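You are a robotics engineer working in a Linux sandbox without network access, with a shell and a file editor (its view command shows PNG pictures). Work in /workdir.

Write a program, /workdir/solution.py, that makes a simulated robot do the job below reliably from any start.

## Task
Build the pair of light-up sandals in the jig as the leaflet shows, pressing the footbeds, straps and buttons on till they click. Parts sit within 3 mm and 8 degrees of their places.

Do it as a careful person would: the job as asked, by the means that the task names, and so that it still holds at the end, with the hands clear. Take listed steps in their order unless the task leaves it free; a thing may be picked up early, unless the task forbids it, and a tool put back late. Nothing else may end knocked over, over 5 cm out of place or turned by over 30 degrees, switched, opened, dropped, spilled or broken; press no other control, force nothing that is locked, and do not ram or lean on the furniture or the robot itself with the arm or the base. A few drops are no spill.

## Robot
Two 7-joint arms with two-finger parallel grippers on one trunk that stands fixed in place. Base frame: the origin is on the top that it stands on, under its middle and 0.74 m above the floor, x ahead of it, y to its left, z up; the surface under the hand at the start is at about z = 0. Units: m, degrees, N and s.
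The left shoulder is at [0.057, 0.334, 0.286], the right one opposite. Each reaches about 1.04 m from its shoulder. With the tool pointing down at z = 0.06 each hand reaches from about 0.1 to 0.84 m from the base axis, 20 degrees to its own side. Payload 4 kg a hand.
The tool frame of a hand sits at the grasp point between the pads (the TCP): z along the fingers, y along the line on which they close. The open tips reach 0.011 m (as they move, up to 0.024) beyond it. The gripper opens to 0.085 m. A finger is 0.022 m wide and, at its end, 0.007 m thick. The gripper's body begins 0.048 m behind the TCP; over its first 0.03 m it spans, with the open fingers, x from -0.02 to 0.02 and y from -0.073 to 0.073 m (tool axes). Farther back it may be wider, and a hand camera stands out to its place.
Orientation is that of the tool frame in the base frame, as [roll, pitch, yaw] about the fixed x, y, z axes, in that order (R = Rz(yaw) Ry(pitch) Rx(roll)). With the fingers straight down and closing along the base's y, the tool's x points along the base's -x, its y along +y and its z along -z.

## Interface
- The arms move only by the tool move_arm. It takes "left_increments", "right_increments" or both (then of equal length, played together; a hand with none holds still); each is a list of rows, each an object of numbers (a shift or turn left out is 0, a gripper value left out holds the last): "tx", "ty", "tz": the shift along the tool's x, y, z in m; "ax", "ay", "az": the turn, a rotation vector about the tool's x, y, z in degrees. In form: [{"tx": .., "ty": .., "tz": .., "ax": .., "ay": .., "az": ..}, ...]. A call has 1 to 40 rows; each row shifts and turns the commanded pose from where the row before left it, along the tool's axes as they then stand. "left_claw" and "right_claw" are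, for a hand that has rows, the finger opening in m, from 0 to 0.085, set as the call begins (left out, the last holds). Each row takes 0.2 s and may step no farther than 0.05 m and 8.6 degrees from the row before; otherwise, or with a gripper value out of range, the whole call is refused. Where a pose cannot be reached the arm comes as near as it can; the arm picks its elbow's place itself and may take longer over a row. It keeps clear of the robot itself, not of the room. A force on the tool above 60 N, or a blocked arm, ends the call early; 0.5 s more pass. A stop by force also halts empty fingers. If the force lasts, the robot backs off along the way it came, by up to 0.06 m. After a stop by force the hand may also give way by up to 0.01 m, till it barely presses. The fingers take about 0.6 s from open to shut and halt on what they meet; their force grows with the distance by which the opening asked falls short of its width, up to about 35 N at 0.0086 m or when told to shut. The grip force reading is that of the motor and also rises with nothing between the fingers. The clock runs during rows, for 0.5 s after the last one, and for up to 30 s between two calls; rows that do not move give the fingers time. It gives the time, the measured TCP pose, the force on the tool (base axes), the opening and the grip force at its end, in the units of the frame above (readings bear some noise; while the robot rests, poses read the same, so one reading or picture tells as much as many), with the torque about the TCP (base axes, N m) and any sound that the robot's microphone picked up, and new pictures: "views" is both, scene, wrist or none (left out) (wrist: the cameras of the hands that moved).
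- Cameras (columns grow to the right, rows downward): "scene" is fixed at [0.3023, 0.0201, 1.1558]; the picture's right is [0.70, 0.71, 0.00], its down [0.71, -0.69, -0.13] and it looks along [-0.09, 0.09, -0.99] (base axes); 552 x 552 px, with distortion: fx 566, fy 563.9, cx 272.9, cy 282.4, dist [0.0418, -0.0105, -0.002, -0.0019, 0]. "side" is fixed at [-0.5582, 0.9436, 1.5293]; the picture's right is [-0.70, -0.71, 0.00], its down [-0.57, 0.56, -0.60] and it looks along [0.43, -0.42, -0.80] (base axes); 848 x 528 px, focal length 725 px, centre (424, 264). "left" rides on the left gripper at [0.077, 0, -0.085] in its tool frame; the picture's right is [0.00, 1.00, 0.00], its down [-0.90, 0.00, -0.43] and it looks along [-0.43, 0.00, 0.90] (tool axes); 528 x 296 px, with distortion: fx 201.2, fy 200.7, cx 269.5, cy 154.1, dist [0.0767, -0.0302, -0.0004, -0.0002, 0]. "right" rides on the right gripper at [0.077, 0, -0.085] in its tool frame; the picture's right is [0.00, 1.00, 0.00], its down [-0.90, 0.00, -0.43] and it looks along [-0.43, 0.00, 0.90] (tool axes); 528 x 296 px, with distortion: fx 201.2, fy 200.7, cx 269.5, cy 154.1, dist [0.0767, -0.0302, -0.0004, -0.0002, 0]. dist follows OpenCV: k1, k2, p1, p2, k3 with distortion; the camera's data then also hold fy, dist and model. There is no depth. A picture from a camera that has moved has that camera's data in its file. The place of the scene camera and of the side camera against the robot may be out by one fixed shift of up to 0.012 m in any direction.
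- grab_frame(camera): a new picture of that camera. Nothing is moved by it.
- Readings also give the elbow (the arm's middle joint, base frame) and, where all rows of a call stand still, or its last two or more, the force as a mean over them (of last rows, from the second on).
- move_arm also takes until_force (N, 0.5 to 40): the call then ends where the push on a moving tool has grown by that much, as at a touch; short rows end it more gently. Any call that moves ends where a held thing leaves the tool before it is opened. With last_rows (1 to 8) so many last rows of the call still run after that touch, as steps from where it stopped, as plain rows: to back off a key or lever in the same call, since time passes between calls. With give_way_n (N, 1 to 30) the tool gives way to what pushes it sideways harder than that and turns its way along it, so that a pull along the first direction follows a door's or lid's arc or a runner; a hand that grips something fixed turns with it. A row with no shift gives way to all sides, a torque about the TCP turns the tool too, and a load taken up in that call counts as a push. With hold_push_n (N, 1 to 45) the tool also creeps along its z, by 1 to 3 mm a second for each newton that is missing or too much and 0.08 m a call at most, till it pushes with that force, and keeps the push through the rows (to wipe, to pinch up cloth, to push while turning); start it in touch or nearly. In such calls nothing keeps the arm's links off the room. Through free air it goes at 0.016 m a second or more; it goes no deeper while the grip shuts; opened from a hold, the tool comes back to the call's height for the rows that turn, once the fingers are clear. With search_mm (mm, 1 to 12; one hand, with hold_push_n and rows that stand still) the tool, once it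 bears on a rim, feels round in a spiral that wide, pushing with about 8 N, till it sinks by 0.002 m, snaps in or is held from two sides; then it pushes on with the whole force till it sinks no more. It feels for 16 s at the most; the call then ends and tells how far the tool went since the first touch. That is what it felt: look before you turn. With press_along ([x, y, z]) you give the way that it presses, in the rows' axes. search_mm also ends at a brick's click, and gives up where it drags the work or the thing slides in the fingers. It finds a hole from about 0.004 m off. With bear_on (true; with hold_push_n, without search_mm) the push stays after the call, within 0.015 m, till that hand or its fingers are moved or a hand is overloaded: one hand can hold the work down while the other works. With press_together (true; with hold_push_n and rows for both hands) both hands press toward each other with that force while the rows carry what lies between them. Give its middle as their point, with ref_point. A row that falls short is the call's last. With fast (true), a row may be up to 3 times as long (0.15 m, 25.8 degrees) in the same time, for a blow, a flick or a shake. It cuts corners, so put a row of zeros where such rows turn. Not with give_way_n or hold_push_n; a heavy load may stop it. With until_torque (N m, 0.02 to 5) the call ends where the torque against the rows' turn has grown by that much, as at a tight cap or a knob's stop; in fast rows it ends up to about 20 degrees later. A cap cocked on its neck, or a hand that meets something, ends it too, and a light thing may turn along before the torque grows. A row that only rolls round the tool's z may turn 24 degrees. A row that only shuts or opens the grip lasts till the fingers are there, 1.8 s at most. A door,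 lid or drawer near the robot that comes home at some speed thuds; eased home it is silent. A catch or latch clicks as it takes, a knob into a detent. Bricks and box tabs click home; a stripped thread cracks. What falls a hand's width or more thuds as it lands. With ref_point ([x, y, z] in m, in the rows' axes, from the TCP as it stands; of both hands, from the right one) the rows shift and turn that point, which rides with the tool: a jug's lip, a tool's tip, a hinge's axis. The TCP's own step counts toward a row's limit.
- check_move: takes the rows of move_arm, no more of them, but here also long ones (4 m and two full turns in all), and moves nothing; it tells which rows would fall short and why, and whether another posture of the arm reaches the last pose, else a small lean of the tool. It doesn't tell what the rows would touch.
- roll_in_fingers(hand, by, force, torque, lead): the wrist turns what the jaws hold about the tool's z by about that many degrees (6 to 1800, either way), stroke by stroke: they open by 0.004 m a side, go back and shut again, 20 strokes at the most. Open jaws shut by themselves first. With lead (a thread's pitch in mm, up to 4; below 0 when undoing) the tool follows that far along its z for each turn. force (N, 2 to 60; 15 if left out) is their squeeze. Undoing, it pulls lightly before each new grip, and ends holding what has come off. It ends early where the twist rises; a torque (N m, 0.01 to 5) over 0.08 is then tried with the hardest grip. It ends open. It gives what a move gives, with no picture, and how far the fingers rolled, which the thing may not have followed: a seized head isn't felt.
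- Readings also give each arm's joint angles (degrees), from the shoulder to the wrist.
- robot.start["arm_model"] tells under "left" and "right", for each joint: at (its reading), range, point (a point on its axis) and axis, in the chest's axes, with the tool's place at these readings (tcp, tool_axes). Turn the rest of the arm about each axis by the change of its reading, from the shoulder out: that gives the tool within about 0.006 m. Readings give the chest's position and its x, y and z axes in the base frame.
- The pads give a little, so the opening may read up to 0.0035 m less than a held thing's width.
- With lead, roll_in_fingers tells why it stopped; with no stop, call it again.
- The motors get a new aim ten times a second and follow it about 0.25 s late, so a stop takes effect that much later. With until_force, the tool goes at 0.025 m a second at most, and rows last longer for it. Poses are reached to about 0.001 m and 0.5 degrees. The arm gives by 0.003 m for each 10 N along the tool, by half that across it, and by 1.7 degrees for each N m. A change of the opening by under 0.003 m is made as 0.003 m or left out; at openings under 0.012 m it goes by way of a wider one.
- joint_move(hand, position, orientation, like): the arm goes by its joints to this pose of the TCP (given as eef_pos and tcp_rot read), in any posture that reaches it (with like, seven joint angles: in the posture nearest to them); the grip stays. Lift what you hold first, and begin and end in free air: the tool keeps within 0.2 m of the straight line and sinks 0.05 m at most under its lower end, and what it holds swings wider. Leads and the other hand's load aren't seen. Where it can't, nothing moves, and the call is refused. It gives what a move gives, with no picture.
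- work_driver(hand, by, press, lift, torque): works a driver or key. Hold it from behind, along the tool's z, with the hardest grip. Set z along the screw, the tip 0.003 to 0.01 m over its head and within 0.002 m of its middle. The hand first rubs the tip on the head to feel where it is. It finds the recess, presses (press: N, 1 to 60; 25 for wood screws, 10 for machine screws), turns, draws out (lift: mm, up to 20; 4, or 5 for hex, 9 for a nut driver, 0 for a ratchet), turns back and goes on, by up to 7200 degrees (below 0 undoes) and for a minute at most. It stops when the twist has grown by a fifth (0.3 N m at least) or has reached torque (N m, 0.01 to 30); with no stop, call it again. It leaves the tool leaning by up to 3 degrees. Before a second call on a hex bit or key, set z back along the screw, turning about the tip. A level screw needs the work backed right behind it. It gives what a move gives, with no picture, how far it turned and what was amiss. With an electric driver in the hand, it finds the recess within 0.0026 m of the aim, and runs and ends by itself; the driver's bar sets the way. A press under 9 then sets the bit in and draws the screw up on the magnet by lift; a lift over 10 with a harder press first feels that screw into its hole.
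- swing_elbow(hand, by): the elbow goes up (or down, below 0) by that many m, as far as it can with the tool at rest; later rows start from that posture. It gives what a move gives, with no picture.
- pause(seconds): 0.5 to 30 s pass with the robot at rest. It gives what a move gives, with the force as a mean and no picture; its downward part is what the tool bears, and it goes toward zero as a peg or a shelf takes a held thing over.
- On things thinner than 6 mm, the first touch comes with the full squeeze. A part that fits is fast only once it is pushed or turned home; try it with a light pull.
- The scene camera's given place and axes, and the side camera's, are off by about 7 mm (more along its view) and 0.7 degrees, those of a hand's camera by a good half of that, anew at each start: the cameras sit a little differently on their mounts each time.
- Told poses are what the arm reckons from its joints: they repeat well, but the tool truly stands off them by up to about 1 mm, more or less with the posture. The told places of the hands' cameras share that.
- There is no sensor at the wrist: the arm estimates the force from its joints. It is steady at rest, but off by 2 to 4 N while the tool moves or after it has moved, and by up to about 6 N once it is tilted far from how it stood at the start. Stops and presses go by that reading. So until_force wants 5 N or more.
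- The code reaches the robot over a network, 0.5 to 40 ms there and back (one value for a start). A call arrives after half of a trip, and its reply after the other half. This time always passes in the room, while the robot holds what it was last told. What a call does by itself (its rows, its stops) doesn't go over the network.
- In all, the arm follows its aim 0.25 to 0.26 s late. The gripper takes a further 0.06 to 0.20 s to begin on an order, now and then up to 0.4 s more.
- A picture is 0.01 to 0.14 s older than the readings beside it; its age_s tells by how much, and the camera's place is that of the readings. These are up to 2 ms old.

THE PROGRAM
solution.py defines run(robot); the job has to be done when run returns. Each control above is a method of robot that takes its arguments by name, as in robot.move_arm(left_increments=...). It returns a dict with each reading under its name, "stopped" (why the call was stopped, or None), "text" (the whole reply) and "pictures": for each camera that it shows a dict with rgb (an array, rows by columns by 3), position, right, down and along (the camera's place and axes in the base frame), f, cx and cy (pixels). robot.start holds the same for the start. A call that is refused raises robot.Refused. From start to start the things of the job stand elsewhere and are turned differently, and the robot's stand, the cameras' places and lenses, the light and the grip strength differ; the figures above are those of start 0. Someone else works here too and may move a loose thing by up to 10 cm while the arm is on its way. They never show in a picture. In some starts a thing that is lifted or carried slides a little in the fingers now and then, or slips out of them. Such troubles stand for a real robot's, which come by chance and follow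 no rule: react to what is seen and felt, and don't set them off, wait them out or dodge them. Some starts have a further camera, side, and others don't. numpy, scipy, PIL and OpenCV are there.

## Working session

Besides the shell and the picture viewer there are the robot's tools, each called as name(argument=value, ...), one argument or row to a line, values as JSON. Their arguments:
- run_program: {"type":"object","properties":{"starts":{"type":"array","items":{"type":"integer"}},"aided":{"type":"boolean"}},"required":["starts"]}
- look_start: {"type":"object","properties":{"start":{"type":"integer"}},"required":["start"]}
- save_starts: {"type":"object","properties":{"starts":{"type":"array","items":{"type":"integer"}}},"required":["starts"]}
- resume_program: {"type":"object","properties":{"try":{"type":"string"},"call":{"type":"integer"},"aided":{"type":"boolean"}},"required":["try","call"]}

Start 0 reads:
time: 0.0
left_eef_pos: [0.4703, 0.2714, 0.3055]
left_tcp_rot: [180.0, 0.0, 179.9]
left_contact_force: [0.0, 0.0, 0.0]
left_wrist_torque: [0.0, 0.0, 0.0]
left_gripper_width: 0.0852
left_finger_force: 0.0
left_joint angles: [-33.7, 27.0, -64.0, 87.7, 24.4, 80.7, 148.2]
left_elbow: [0.2099, 0.441, 0.663]
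right_eef_pos: [0.4464, -0.1083, 0.2996]
right_tcp_rot: [-180.0, 0.0, -179.9]
right_contact_force: [0.0, 0.0, 0.0]
right_wrist_torque: [0.0, 0.0, 0.0]
right_gripper_width: 0.0852
right_finger_force: 0.0
right_joint angles: [7.8, 22.7, -32.5, 83.2, 12.3, 77.7, 139.1]
right_elbow: [0.218, -0.3149, 0.6751]
chest position: [-0.0001, -0.0, 0.286]
chest axes: [[1.0, 0.0, 0.0], [0.0, 1.0, 0.0], [0.0, 0.0, 1.0]]
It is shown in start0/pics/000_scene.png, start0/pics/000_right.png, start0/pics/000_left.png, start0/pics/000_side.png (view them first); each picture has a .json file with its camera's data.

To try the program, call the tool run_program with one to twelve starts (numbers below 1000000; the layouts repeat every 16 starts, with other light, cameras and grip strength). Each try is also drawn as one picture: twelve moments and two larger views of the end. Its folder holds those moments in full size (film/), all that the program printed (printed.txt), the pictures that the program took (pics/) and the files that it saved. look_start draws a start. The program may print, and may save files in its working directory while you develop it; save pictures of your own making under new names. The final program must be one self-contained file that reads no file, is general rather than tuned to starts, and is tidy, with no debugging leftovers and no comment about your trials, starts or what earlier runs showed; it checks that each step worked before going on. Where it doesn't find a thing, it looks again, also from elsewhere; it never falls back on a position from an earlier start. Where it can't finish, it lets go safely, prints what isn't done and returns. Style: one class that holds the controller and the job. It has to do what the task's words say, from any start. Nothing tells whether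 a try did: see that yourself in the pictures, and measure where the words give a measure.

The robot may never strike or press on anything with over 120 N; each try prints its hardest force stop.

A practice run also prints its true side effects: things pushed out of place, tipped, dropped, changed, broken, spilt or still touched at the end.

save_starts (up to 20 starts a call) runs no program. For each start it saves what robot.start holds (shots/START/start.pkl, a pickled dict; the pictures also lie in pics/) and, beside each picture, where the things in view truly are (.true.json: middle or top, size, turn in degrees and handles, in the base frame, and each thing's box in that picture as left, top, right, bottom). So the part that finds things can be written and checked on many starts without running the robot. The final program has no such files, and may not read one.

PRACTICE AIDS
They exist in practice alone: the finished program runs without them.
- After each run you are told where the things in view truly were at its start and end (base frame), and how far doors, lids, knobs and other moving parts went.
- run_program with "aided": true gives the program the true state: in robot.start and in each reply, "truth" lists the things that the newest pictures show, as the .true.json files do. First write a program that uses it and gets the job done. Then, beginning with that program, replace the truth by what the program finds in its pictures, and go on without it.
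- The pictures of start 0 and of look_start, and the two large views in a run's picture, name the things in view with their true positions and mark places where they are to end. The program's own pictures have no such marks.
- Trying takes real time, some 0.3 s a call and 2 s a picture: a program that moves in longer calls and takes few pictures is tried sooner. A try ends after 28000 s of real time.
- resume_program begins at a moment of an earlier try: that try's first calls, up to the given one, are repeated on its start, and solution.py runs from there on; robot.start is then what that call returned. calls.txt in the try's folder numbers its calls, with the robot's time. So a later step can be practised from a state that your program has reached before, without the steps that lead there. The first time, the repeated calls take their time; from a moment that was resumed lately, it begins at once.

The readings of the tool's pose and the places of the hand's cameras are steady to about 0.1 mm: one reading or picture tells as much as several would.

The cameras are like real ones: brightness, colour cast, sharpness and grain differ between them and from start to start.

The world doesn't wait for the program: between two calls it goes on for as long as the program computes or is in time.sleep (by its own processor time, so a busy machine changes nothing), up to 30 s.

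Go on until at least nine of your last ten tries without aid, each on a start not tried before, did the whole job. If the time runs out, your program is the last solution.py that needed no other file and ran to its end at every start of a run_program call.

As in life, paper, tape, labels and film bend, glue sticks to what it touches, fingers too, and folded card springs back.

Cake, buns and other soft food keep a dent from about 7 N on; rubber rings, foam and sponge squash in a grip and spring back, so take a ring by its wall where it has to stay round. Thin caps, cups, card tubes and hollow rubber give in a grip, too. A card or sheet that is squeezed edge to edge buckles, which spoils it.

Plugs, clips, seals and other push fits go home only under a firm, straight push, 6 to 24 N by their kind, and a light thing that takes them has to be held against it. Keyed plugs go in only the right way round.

```bash
cd /workdir; ls -laR . | head -60; nproc; free -g; python3 -V; python3 -c "import cv2, numpy, scipy; print(cv2.__version__, numpy.__version__, scipy.__version__)"
```

```text
.:
total 16
drwxr-xr-x  4 agent agent 4096 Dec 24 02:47 .
drwxr-xr-x 22 root  root  4096 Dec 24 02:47 ..
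drwxr-xr-x  2 agent agent 4096 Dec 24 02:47 pics
drwxr-xr-x  3 agent agent 4096 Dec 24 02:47 start0

./pics:
total 8
drwxr-xr-x 2 agent agent 4096 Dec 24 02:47 .
drwxr-xr-x 4 agent agent 4096 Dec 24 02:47 ..

./start0:
total 12
drwxr-xr-x 3 agent agent 4096 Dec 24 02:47 .
drwxr-xr-x 4 agent agent 4096 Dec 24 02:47 ..
drwxr-xr-x 2 agent agent 4096 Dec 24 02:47 pics

./start0/pics:
total 1596
drwxr-xr-x 2 agent agent   4096 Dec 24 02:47 .
drwxr-xr-x 3 agent agent   4096 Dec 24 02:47 ..
-rw-r--r-- 1 agent agent    274 Jan  1  1970 000_left.json
-rw-r--r-- 1 agent agent 233215 Jan  1  1970 000_left.png
-rw-r--r-- 1 agent agent    272 Jan  1  1970 000_right.json
-rw-r--r-- 1 agent agent 218760 Jan  1  1970 000_right.png
-rw-r--r-- 1 agent agent    275 Jan  1  1970 000_scene.json
-rw-r--r-- 1 agent agent 484319 Jan  1  1970 000_scene.png
-rw-r--r-- 1 agent agent    198 Jan  1  1970 000_side.json
-rw-r--r-- 1 agent agent 666224 Jan  1  1970 000_side.png
2
               total        used        free      shared  buff/cache   available
Mem:               3           0           3           0           0           3
Swap:              0           0           0
Python 3.13.15
4.12.0 2.3.5 1.16.1
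```

View /workdir/start0/pics/000_scene.png

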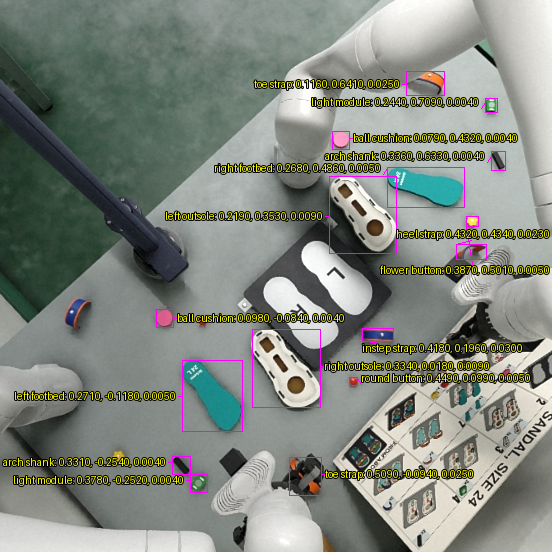

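View /workdir/start0/pics/000_right.png

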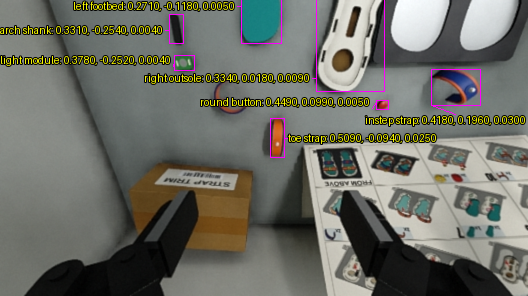

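View /workdir/start0/pics/000_left.png

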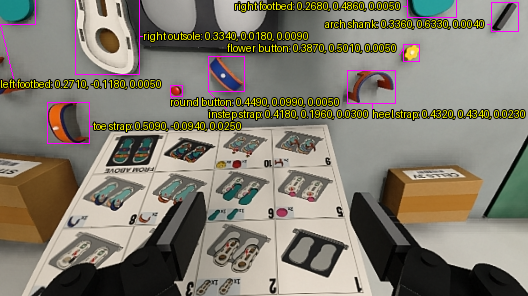

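View /workdir/start0/pics/000_side.png

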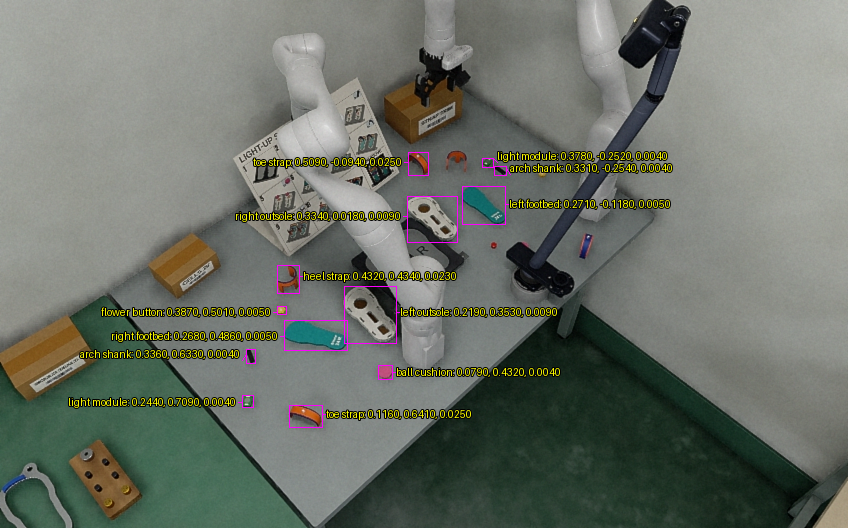

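save_starts(
  starts=[0,1,2,3,4,5,6,7,8,9,10,11,12,13,14,15],
)

```text
shots/0: start.pkl, pics/000_scene.true.json, pics/000_right.true.json, pics/000_left.true.json, pics/000_side.true.json
shots/1: start.pkl, pics/000_scene.true.json, pics/000_right.true.json, pics/000_left.true.json, pics/000_side.true.json
shots/2: start.pkl, pics/000_scene.true.json, pics/000_right.true.json, pics/000_left.true.json, pics/000_side.true.json
shots/3: start.pkl, pics/000_scene.true.json, pics/000_right.true.json, pics/000_left.true.json, pics/000_side.true.json
shots/4: start.pkl, pics/000_scene.true.json, pics/000_right.true.json, pics/000_left.true.json, pics/000_side.true.json
shots/5: start.pkl, pics/000_scene.true.json, pics/000_right.true.json, pics/000_left.true.json, pics/000_side.true.json
shots/6: start.pkl, pics/000_scene.true.json, pics/000_right.true.json, pics/000_left.true.json, pics/000_side.true.json
shots/7: start.pkl, pics/000_scene.true.json, pics/000_right.true.json, pics/000_left.true.json, pics/000_side.true.json
shots/8: start.pkl, pics/000_scene.true.json, pics/000_right.true.json, pics/000_left.true.json, pics/000_side.true.json
shots/9: start.pkl, pics/000_scene.true.json, pics/000_right.true.json, pics/000_left.true.json, pics/000_side.true.json
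shots/10: start.pkl, pics/000_scene.true.json, pics/000_right.true.json, pics/000_left.true.json, pics/000_side.true.json
shots/11: start.pkl, pics/000_scene.true.json, pics/000_right.true.json, pics/000_left.true.json, pics/000_side.true.json
shots/12: start.pkl, pics/000_scene.true.json, pics/000_right.true.json, pics/000_left.true.json, pics/000_side.true.json
shots/13: start.pkl, pics/000_scene.true.json, pics/000_right.true.json, pics/000_left.true.json, pics/000_side.true.json
shots/14: start.pkl, pics/000_scene.true.json, pics/000_right.true.json, pics/000_left.true.json, pics/000_side.true.json
shots/15: start.pkl, pics/000_scene.true.json, pics/000_right.true.json, pics/000_left.true.json, pics/000_side.true.json
```

```bash
cd /workdir; cat start0/pics/*.json; echo; ls -R shots | head -40; pip list 2>/dev/null
```

```text
{"position": [0.3937, 0.2714, 0.39], "right": [0.0016, 1.0, 0.0001], "down": [0.9032, -0.0015, 0.4292], "along": [0.4292, -0.0006, -0.9032], "f": 201.2, "cx": 269.5, "cy": 154.1, "fy": 200.7, "dist": [0.0767, -0.0302, -0.0004, -0.0002, 0], "model": "radial", "age_s": 0.089}{"position": [0.3693, -0.1088, 0.3844], "right": [-0.0007, 1.0, -0.0003], "down": [0.9028, 0.0008, 0.43], "along": [0.43, 0.0001, -0.9028], "f": 201.2, "cx": 269.5, "cy": 154.1, "fy": 200.7, "dist": [0.0767, -0.0302, -0.0004, -0.0002, 0], "model": "radial", "age_s": 0.07}{"position": [0.3023, 0.0201, 1.1558], "right": [0.6991, 0.715, 0.0], "down": [0.7088, -0.6931, -0.1312], "along": [-0.0938, 0.0917, -0.9914], "f": 566.0, "cx": 272.9, "cy": 282.4, "fy": 563.9, "dist": [0.0418, -0.0105, -0.002, -0.0019, 0], "model": "radial", "age_s": 0.077}{"position": [-0.5582, 0.9436, 1.5293], "right": [-0.7014, -0.7128, 0.0], "down": [-0.5708, 0.5617, -0.5989], "along": [0.4269, -0.42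, -0.8008], "f": 725.3, "cx": 424.0, "cy": 264.0, "age_s": 0.076}
shots:
0
1
10
11
12
13
14
15
2
3
4
5
6
7
8
9

shots/0:
pics
start.pkl

shots/0/pics:
000_left.json
000_left.png
000_left.true.json
000_right.json
000_right.png
000_right.true.json
000_scene.json
000_scene.png
000_scene.true.json
000_side.json
000_side.png
000_side.true.json

shots/1:
pics
start.pkl
```

```bash
cd /workdir; cat shots/0/pics/000_scene.true.json; echo; echo; cat shots/0/pics/000_side.true.json; echo; python3 -c "
import pickle
d=pickle.load(open('shots/0/start.pkl','rb'))
for k,v in d.items():
    if k=='pictures':
        for c,p in v.items(): print(c,{a:(b.shape if hasattr(b,'shape') else b) for a,b in p.items()})
    else: print(k,':',v)
"
```

```text
{"time_s": 0.0, "things": [{"name": "left outsole", "centre": [0.219, 0.353, 0.009], "size": [0.078, 0.174, 0.018], "yaw": -96.0, "tilt": 0, "foot_top_z": [0.0, 0.018], "box": [329, 176, 396, 253]}, {"name": "light module", "centre": [0.244, 0.709, 0.004], "size": [0.02, 0.027, 0.009], "yaw": -136.0, "tilt": 0, "foot_top_z": [0.0, 0.009], "box": [485, 98, 497, 112]}, {"name": "arch shank", "centre": [0.336, 0.633, 0.004], "size": [0.012, 0.038, 0.009], "yaw": -110.0, "tilt": 0, "foot_top_z": [0.0, 0.009], "box": [491, 151, 505, 170]}, {"name": "ball cushion", "centre": [0.079, 0.432, 0.004], "size": [0.034, 0.034, 0.009], "yaw": -171.0, "tilt": 0, "foot_top_z": [0.0, 0.009], "box": [332, 131, 349, 149]}, {"name": "right outsole", "centre": [0.334, 0.018, 0.009], "size": [0.078, 0.174, 0.018], "yaw": -98.0, "tilt": 0, "foot_top_z": [0.0, 0.018], "box": [252, 329, 320, 407]}, {"name": "light module", "centre": [0.378, -0.252, 0.004], "size": [0.02, 0.027, 0.009], "yaw": -174.0, "tilt": 0, "foot_top_z": [0.0, 0.009], "box": [190, 474, 207, 492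]}, {"name": "arch shank", "centre": [0.331, -0.254, 0.004], "size": [0.012, 0.038, 0.009], "yaw": -91.0, "tilt": 0, "foot_top_z": [0.0, 0.009], "box": [172, 456, 190, 474]}, {"name": "ball cushion", "centre": [0.098, -0.084, 0.004], "size": [0.034, 0.034, 0.009], "yaw": 46.0, "tilt": 0, "foot_top_z": [0.0, 0.009], "box": [156, 309, 173, 327]}, {"name": "left footbed", "centre": [0.271, -0.118, 0.005], "size": [0.059, 0.156, 0.01], "yaw": -94.0, "tilt": 0, "foot_top_z": [0.0, 0.01], "box": [182, 360, 242, 431]}, {"name": "toe strap", "centre": [0.116, 0.641, 0.025], "size": [0.071, 0.023, 0.05], "yaw": -154.0, "tilt": 0, "foot_top_z": [0.0, 0.05], "box": [406, 71, 444, 95]}, {"name": "flower button", "centre": [0.387, 0.501, 0.005], "size": [0.022, 0.02, 0.01], "yaw": -124.0, "tilt": 0, "foot_top_z": [0.0, 0.01], "box": [466, 216, 478, 226]}, {"name": "instep strap", "centre": [0.418, 0.196, 0.03], "size": [0.057, 0.023, 0.06], "yaw": -137.0, "tilt": 0, "foot_top_z": [0.0, 0.061], "box": [362, 328, 393, 341]}, {"name": "round button", "centre": [0.449, 0.099, 0.005], "size": [0.016, 0.016, 0.01], "yaw": -141.0, "tilt": 0, "foot_top_z": [0.0, 0.011], "box": [349, 377, 357, 385]}, {"name": "heel strap", "centre": [0.432, 0.434, 0.023], "size": [0.056, 0.037, 0.046], "yaw": -68.0, "tilt": 0, "foot_top_z": [0.0, 0.046], "box": [456, 244, 486, 259]}, {"name": "right footbed", "centre": [0.268, 0.486, 0.005], "size": [0.059, 0.156, 0.01], "yaw": -61.0, "tilt": 0, "foot_top_z": [0.0, 0.01], "box": [387, 167, 464, 207]}, {"name": "toe strap", "centre": [0.509, -0.094, 0.025], "size": [0.071, 0.023, 0.05], "yaw": 177.0, "tilt": 0, "foot_top_z": [0.0, 0.05], "box": [289, 457, 321, 495]}]}

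{"time_s": 0.0, "things": [{"name": "left outsole", "centre": [0.219, 0.353, 0.009], "size": [0.078, 0.174, 0.018], "yaw": -96.0, "tilt": 0, "foot_top_z": [0.0, 0.018], "box": [344, 286, 396, 343]}, {"name": "light module", "centre": [0.244, 0.709, 0.004], "size": [0.02, 0.027, 0.009], "yaw": -136.0, "tilt": 0, "foot_top_z": [0.0, 0.009], "box": [242, 395, 253, 407]}, {"name": "arch shank", "centre": [0.336, 0.633, 0.004], "size": [0.012, 0.038, 0.009], "yaw": -110.0, "tilt": 0, "foot_top_z": [0.0, 0.009], "box": [246, 349, 255, 363]}, {"name": "ball cushion", "centre": [0.079, 0.432, 0.004], "size": [0.034, 0.034, 0.009], "yaw": -171.0, "tilt": 0, "foot_top_z": [0.0, 0.009], "box": [378, 365, 392, 379]}, {"name": "right outsole", "centre": [0.334, 0.018, 0.009], "size": [0.078, 0.174, 0.018], "yaw": -98.0, "tilt": 0, "foot_top_z": [0.0, 0.018], "box": [407, 196, 457, 242]}, {"name": "light module", "centre": [0.378, -0.252, 0.004], "size": [0.02, 0.027, 0.009], "yaw": -174.0, "tilt": 0, "foot_top_z": [0.0, 0.009], "box": [482, 158, 493, 167]}, {"name": "arch shank", "centre": [0.331, -0.254, 0.004], "size": [0.012, 0.038, 0.009], "yaw": -91.0, "tilt": 0, "foot_top_z": [0.0, 0.009], "box": [494, 166, 506, 175]}, {"name": "ball cushion", "centre": [0.098, -0.084, 0.004], "size": [0.034, 0.034, 0.009], "yaw": 46.0, "tilt": 0, "foot_top_z": [0.0, 0.009]}, {"name": "left footbed", "centre": [0.271, -0.118, 0.005], "size": [0.059, 0.156, 0.01], "yaw": -94.0, "tilt": 0, "foot_top_z": [0.0, 0.01], "box": [462, 186, 505, 224]}, {"name": "toe strap", "centre": [0.116, 0.641, 0.025], "size": [0.071, 0.023, 0.05], "yaw": -154.0, "tilt": 0, "foot_top_z": [0.0, 0.05], "box": [289, 405, 322, 427]}, {"name": "flower button", "centre": [0.387, 0.501, 0.005], "size": [0.022, 0.02, 0.01],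 "yaw": -124.0, "tilt": 0, "foot_top_z": [0.0, 0.01], "box": [277, 306, 286, 314]}, {"name": "instep strap", "centre": [0.418, 0.196, 0.03], "size": [0.057, 0.023, 0.06], "yaw": -137.0, "tilt": 0, "foot_top_z": [0.0, 0.061]}, {"name": "round button", "centre": [0.449, 0.099, 0.005], "size": [0.016, 0.016, 0.01], "yaw": -141.0, "tilt": 0, "foot_top_z": [0.0, 0.011]}, {"name": "heel strap", "centre": [0.432, 0.434, 0.023], "size": [0.056, 0.037, 0.046], "yaw": -68.0, "tilt": 0, "foot_top_z": [0.0, 0.046], "box": [277, 265, 299, 293]}, {"name": "right footbed", "centre": [0.268, 0.486, 0.005], "size": [0.059, 0.156, 0.01], "yaw": -61.0, "tilt": 0, "foot_top_z": [0.0, 0.01], "box": [284, 320, 347, 350]}, {"name": "toe strap", "centre": [0.509, -0.094, 0.025], "size": [0.071, 0.023, 0.05], "yaw": 177.0, "tilt": 0, "foot_top_z": [0.0, 0.05], "box": [408, 152, 428, 175]}]}
stopped : None
text : time: 0.0
left_eef_pos: [0.4703, 0.2714, 0.3055]
left_tcp_rot: [180.0, 0.0, 179.9]
left_contact_force: [0.0, 0.0, 0.0]
left_wrist_torque: [0.0, 0.0, 0.0]
left_gripper_width: 0.0852
left_finger_force: 0.0
left_joint angles: [-33.7, 27.0, -64.0, 87.7, 24.4, 80.7, 148.2]
left_elbow: [0.2099, 0.441, 0.663]
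right_eef_pos: [0.4464, -0.1083, 0.2996]
right_tcp_rot: [-180.0, 0.0, -179.9]
right_contact_force: [0.0, 0.0, 0.0]
right_wrist_torque: [0.0, 0.0, 0.0]
right_gripper_width: 0.0852
right_finger_force: 0.0
right_joint angles: [7.8, 22.7, -32.5, 83.2, 12.3, 77.7, 139.1]
right_elbow: [0.218, -0.3149, 0.6751]
chest position: [-0.0001, -0.0, 0.286]
chest axes: [[1.0, 0.0, 0.0], [0.0, 1.0, 0.0], [0.0, 0.0, 1.0]]
time : 0.0
left_eef_pos : [0.4703, 0.2714, 0.3055]
left_tcp_rot : [180.0, 0.0, 179.9]
left_contact_force : [0.0, 0.0, 0.0]
left_wrist_torque : [0.0, 0.0, 0.0]
left_gripper_width : 0.0852
left_finger_force : 0.0
left_joint angles : [-33.7, 27.0, -64.0, 87.7, 24.4, 80.7, 148.2]
left_elbow : [0.2099, 0.441, 0.663]
right_eef_pos : [0.4464, -0.1083, 0.2996]
right_tcp_rot : [-180.0, 0.0, -179.9]
right_contact_force : [0.0, 0.0, 0.0]
right_wrist_torque : [0.0, 0.0, 0.0]
right_gripper_width : 0.0852
right_finger_force : 0.0
right_joint angles : [7.8, 22.7, -32.5, 83.2, 12.3, 77.7, 139.1]
right_elbow : [0.218, -0.3149, 0.6751]
chest position : [-0.0001, -0.0, 0.286]
chest axes : [[1.0, 0.0, 0.0], [0.0, 1.0, 0.0], [0.0, 0.0, 1.0]]
scene {'position': (3,), 'right': (3,), 'down': (3,), 'along': (3,), 'f': 566.0, 'cx': 272.9, 'cy': 282.4, 'fy': 563.9, 'dist': (5,), 'model': 'radial', 'age_s': 0.077, 'rgb': (552, 552, 3)}
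right {'position': (3,), 'right': (3,), 'down': (3,), 'along': (3,), 'f': 201.2, 'cx': 269.5, 'cy': 154.1, 'fy': 200.7, 'dist': (5,), 'model': 'radial', 'age_s': 0.07, 'rgb': (296, 528, 3)}
left {'position': (3,), 'right': (3,), 'down': (3,), 'along': (3,), 'f': 201.2, 'cx': 269.5, 'cy': 154.1, 'fy': 200.7, 'dist': (5,), 'model': 'radial', 'age_s': 0.089, 'rgb': (296, 528, 3)}
side {'position': (3,), 'right': (3,), 'down': (3,), 'along': (3,), 'f': 725.3, 'cx': 424.0, 'cy': 264.0, 'age_s': 0.076, 'rgb': (528, 848, 3)}
arm_model : {'left': {'at': [-33.71, 27.0, -64.04, 87.65, 24.41, 80.69, 148.22], 'range': [[-175.0, 175.0], [-126.0, 126.0], [-175.0, 175.0], [2.0, 145.0], [-175.0, 175.0], [-117.0, 117.0], [-175.0, 175.0]], 'point': [[0.06, 0.33, -0.1283], [0.057, 0.3345, 0.0], [0.1329, 0.3928, 0.1875], [0.2097, 0.4406, 0.3775], [0.3817, 0.3269, 0.3464], [0.4704, 0.2716, 0.3292], [0.4702, 0.2714, 0.1618]], 'axis': [[0.0, 0.0, -1.0], [-0.5549, 0.8319, 0.0], [0.3776, 0.2519, 0.891], [0.4235, 0.8087, -0.4081], [0.8382, -0.5207, -0.162], [0.5276, 0.8495, -0.0004], [-0.0004, -0.0002, -1.0]], 'slides': [False, False, False, False, False, False, False], 'tcp': [0.4702, 0.2714, 0.0197], 'tool_axes': [[-1.0, 0.0011, 0.0004], [0.0011, 1.0, -0.0002], [-0.0004, -0.0002, -1.0]]}, 'right': {'at': [7.83, 22.69, -32.52, 83.21, 12.28, 77.66, 139.11], 'range': [[-175.0, 175.0], [-126.0, 126.0], [-175.0, 175.0], [2.0, 145.0], [-175.0, 175.0], [-117.0, 117.0], [-175.0, 175.0]], 'point': [[0.06, -0.33, -0.1283], [0.0607, -0.3353, 0.0], [0.142, -0.3306, 0.1941], [0.2185, -0.3146, 0.3896], [0.3684, -0.1763, 0.3463], [0.4464, -0.1083, 0.3237], [0.4464, -0.1083, 0.1562]], 'axis': [[0.0, 0.0, 1.0], [-0.1362, 0.9907, 0.0], [-0.3821, -0.0525, -0.9226], [-0.6062, 0.7678, 0.2073], [-0.7378, -0.6403, 0.2138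], [-0.6555, 0.7552, -0.0005], [-0.0002, 0.0005, 1.0]], 'slides': [False, False, False, False, False, False, False], 'tcp': [0.4464, -0.1084, 0.0142], 'tool_axes': [[-1.0, -0.0012, -0.0002], [-0.0012, 1.0, -0.0005], [0.0002, -0.0005, -1.0]]}}
```

```bash
cd /workdir; mkdir -p tmp; cat > tools.py <<'E'
import pickle, json, numpy as np, cv2, glob
def load(s):
    return pickle.load(open(f'/workdir/shots/{s}/start.pkl','rb'))
def truth(s):
    out=[]
    for f in sorted(glob.glob(f'/workdir/shots/{s}/pics/*.true.json')):
        for t in json.load(open(f))['things']:
            if not any(o['name']==t['name'] and np.allclose(o['centre'],t['centre']) for o in out): out.append(t)
    return out
def save(name,rgb,scale=1):
    if scale!=1: rgb=cv2.resize(rgb,None,fx=scale,fy=scale,interpolation=cv2.INTER_CUBIC)
    cv2.imwrite(f'/workdir/tmp/{name}.png',rgb[...,::-1])
E
python3 -c "
from tools import *
for s in range(16):
    d=load(s); print(s,list(d['pictures']),d['left_eef_pos'],d['right_eef_pos'],d['chest position'], d['pictures']['scene']['position'], d['pictures']['scene']['rgb'].shape, d['pictures']['left']['f'],d['pictures']['right']['f'], len(truth(s)))
for g in range(4):
    ims=[load(s)['pictures']['scene']['rgb'] for s in range(4*g,4*g+4)]
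    save(f'scenes{g}',np.vstack([np.hstack(ims[:2]),np.hstack(ims[2:])]),1.4)
d=load(0)
save('l0',d['pictures']['left']['rgb'],3)
"
```

```text
0 ['scene', 'right', 'left', 'side'] [0.4703, 0.2714, 0.3055] [0.4464, -0.1083, 0.2996] [-0.0001, -0.0, 0.286] [0.3023 0.0201 1.1558] (552, 552, 3) 201.2 201.2 16
1 ['scene', 'right', 'left', 'side'] [0.4058, 0.2172, 0.305] [0.5011, -0.2107, 0.2927] [-0.0001, -0.0001, 0.2858] [-0.2137  0.2965  1.4533] (552, 552, 3) 201.2 201.2 16
2 ['scene', 'right', 'left', 'side'] [0.4513, 0.3022, 0.272] [0.445, -0.1144, 0.2412] [0.0, 0.0001, 0.2858] [0.0156 0.0341 1.1632] (552, 552, 3) 201.2 201.2 16
3 ['scene', 'right', 'left', 'side'] [0.3762, -0.0037, 0.2684] [0.4724, -0.4118, 0.3448] [0.0002, -0.0001, 0.2858] [-2.7420e-01  6.0000e-04  1.4711e+00] (552, 552, 3) 201.2 201.2 16
4 ['scene', 'right', 'left', 'side'] [0.4452, 0.1143, 0.2859] [0.4805, -0.2554, 0.3343] [-0.0002, 0.0001, 0.2858] [-0.017  -0.1404  1.1461] (552, 552, 3) 201.2 201.2 16
5 ['scene', 'right', 'left', 'side'] [0.376, -0.0158, 0.3373] [0.4046, -0.5472, 0.2871] [0.0001, -0.0002, 0.2856] [0.4206 0.6001 0.7875] (552, 552, 3) 201.2 201.2 16
6 ['scene', 'right', 'left', 'side'] [0.3748, -0.0278, 0.2477] [0.4605, -0.5265, 0.3398] [-0.0001, -0.0, 0.2858] [-0.3468 -0.3347  1.3937] (552, 552, 3) 201.2 201.2 16
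7 ['scene', 'right', 'left', 'side'] [0.3737, -0.0453, 0.274] [0.4579, -0.5683, 0.2742] [0.0, -0.0001, 0.2858] [-0.0551 -0.2165  1.1432] (552, 552, 3) 201.2 201.2 16
8 ['scene', 'right', 'left', 'side'] [0.4575, 0.4298, 0.325] [0.3714, -0.0602, 0.335] [0.0001, 0.0001, 0.2858] [0.0351 0.2836 1.1502] (552, 552, 3) 201.2 201.2 16
9 ['scene', 'right', 'left', 'side'] [0.5434, -0.016, 0.292] [0.4171, -0.6257, 0.2739] [0.0002, -0.0002, 0.2858] [-0.1305 -0.2326  1.1409] (552, 552, 3) 201.2 201.2 16
10 ['scene', 'right', 'left', 'side'] [0.536, -0.0876, 0.2621] [0.4439, -0.4609, 0.2385] [0.0001, 0.0001, 0.2859] [-0.0725  0.0046  1.1543] (552, 552, 3) 201.2 201.2 16
11 ['scene', 'right', 'left', 'side'] [0.543, 0.0283, 0.3386] [0.4745, -0.4601, 0.3171] [0.0, -0.0001, 0.2858] [0.4969 0.2479 1.5349] (552, 552, 3) 201.2 201.2 16
12 ['scene', 'right', 'left', 'side'] [0.4449, 0.3129, 0.2903] [0.45, -0.0942, 0.2808] [0.0002, -0.0, 0.2858] [0.1785 0.1553 1.1909] (552, 552, 3) 201.2 201.2 16
13 ['scene', 'right', 'left', 'side'] [0.3722, -0.0568, 0.3437] [0.433, -0.4536, 0.2888] [-0.0001, -0.0001, 0.2859] [-0.39    0.788   1.1851] (552, 552, 3) 201.2 201.2 16
14 ['scene', 'right', 'left', 'side'] [0.4355, 0.1478, 0.3456] [0.4201, -0.1869, 0.3352] [-0.0, -0.0, 0.2857] [0.1536 0.4978 1.5068] (552, 552, 3) 201.2 201.2 16
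15 ['scene', 'right', 'left', 'side'] [0.4403, 0.6101, 0.2608] [0.374, 0.0413, 0.3236] [-0.0, -0.0002, 0.2857] [-0.1183  0.2212  1.1324] (552, 552, 3) 201.2 201.2 16
```

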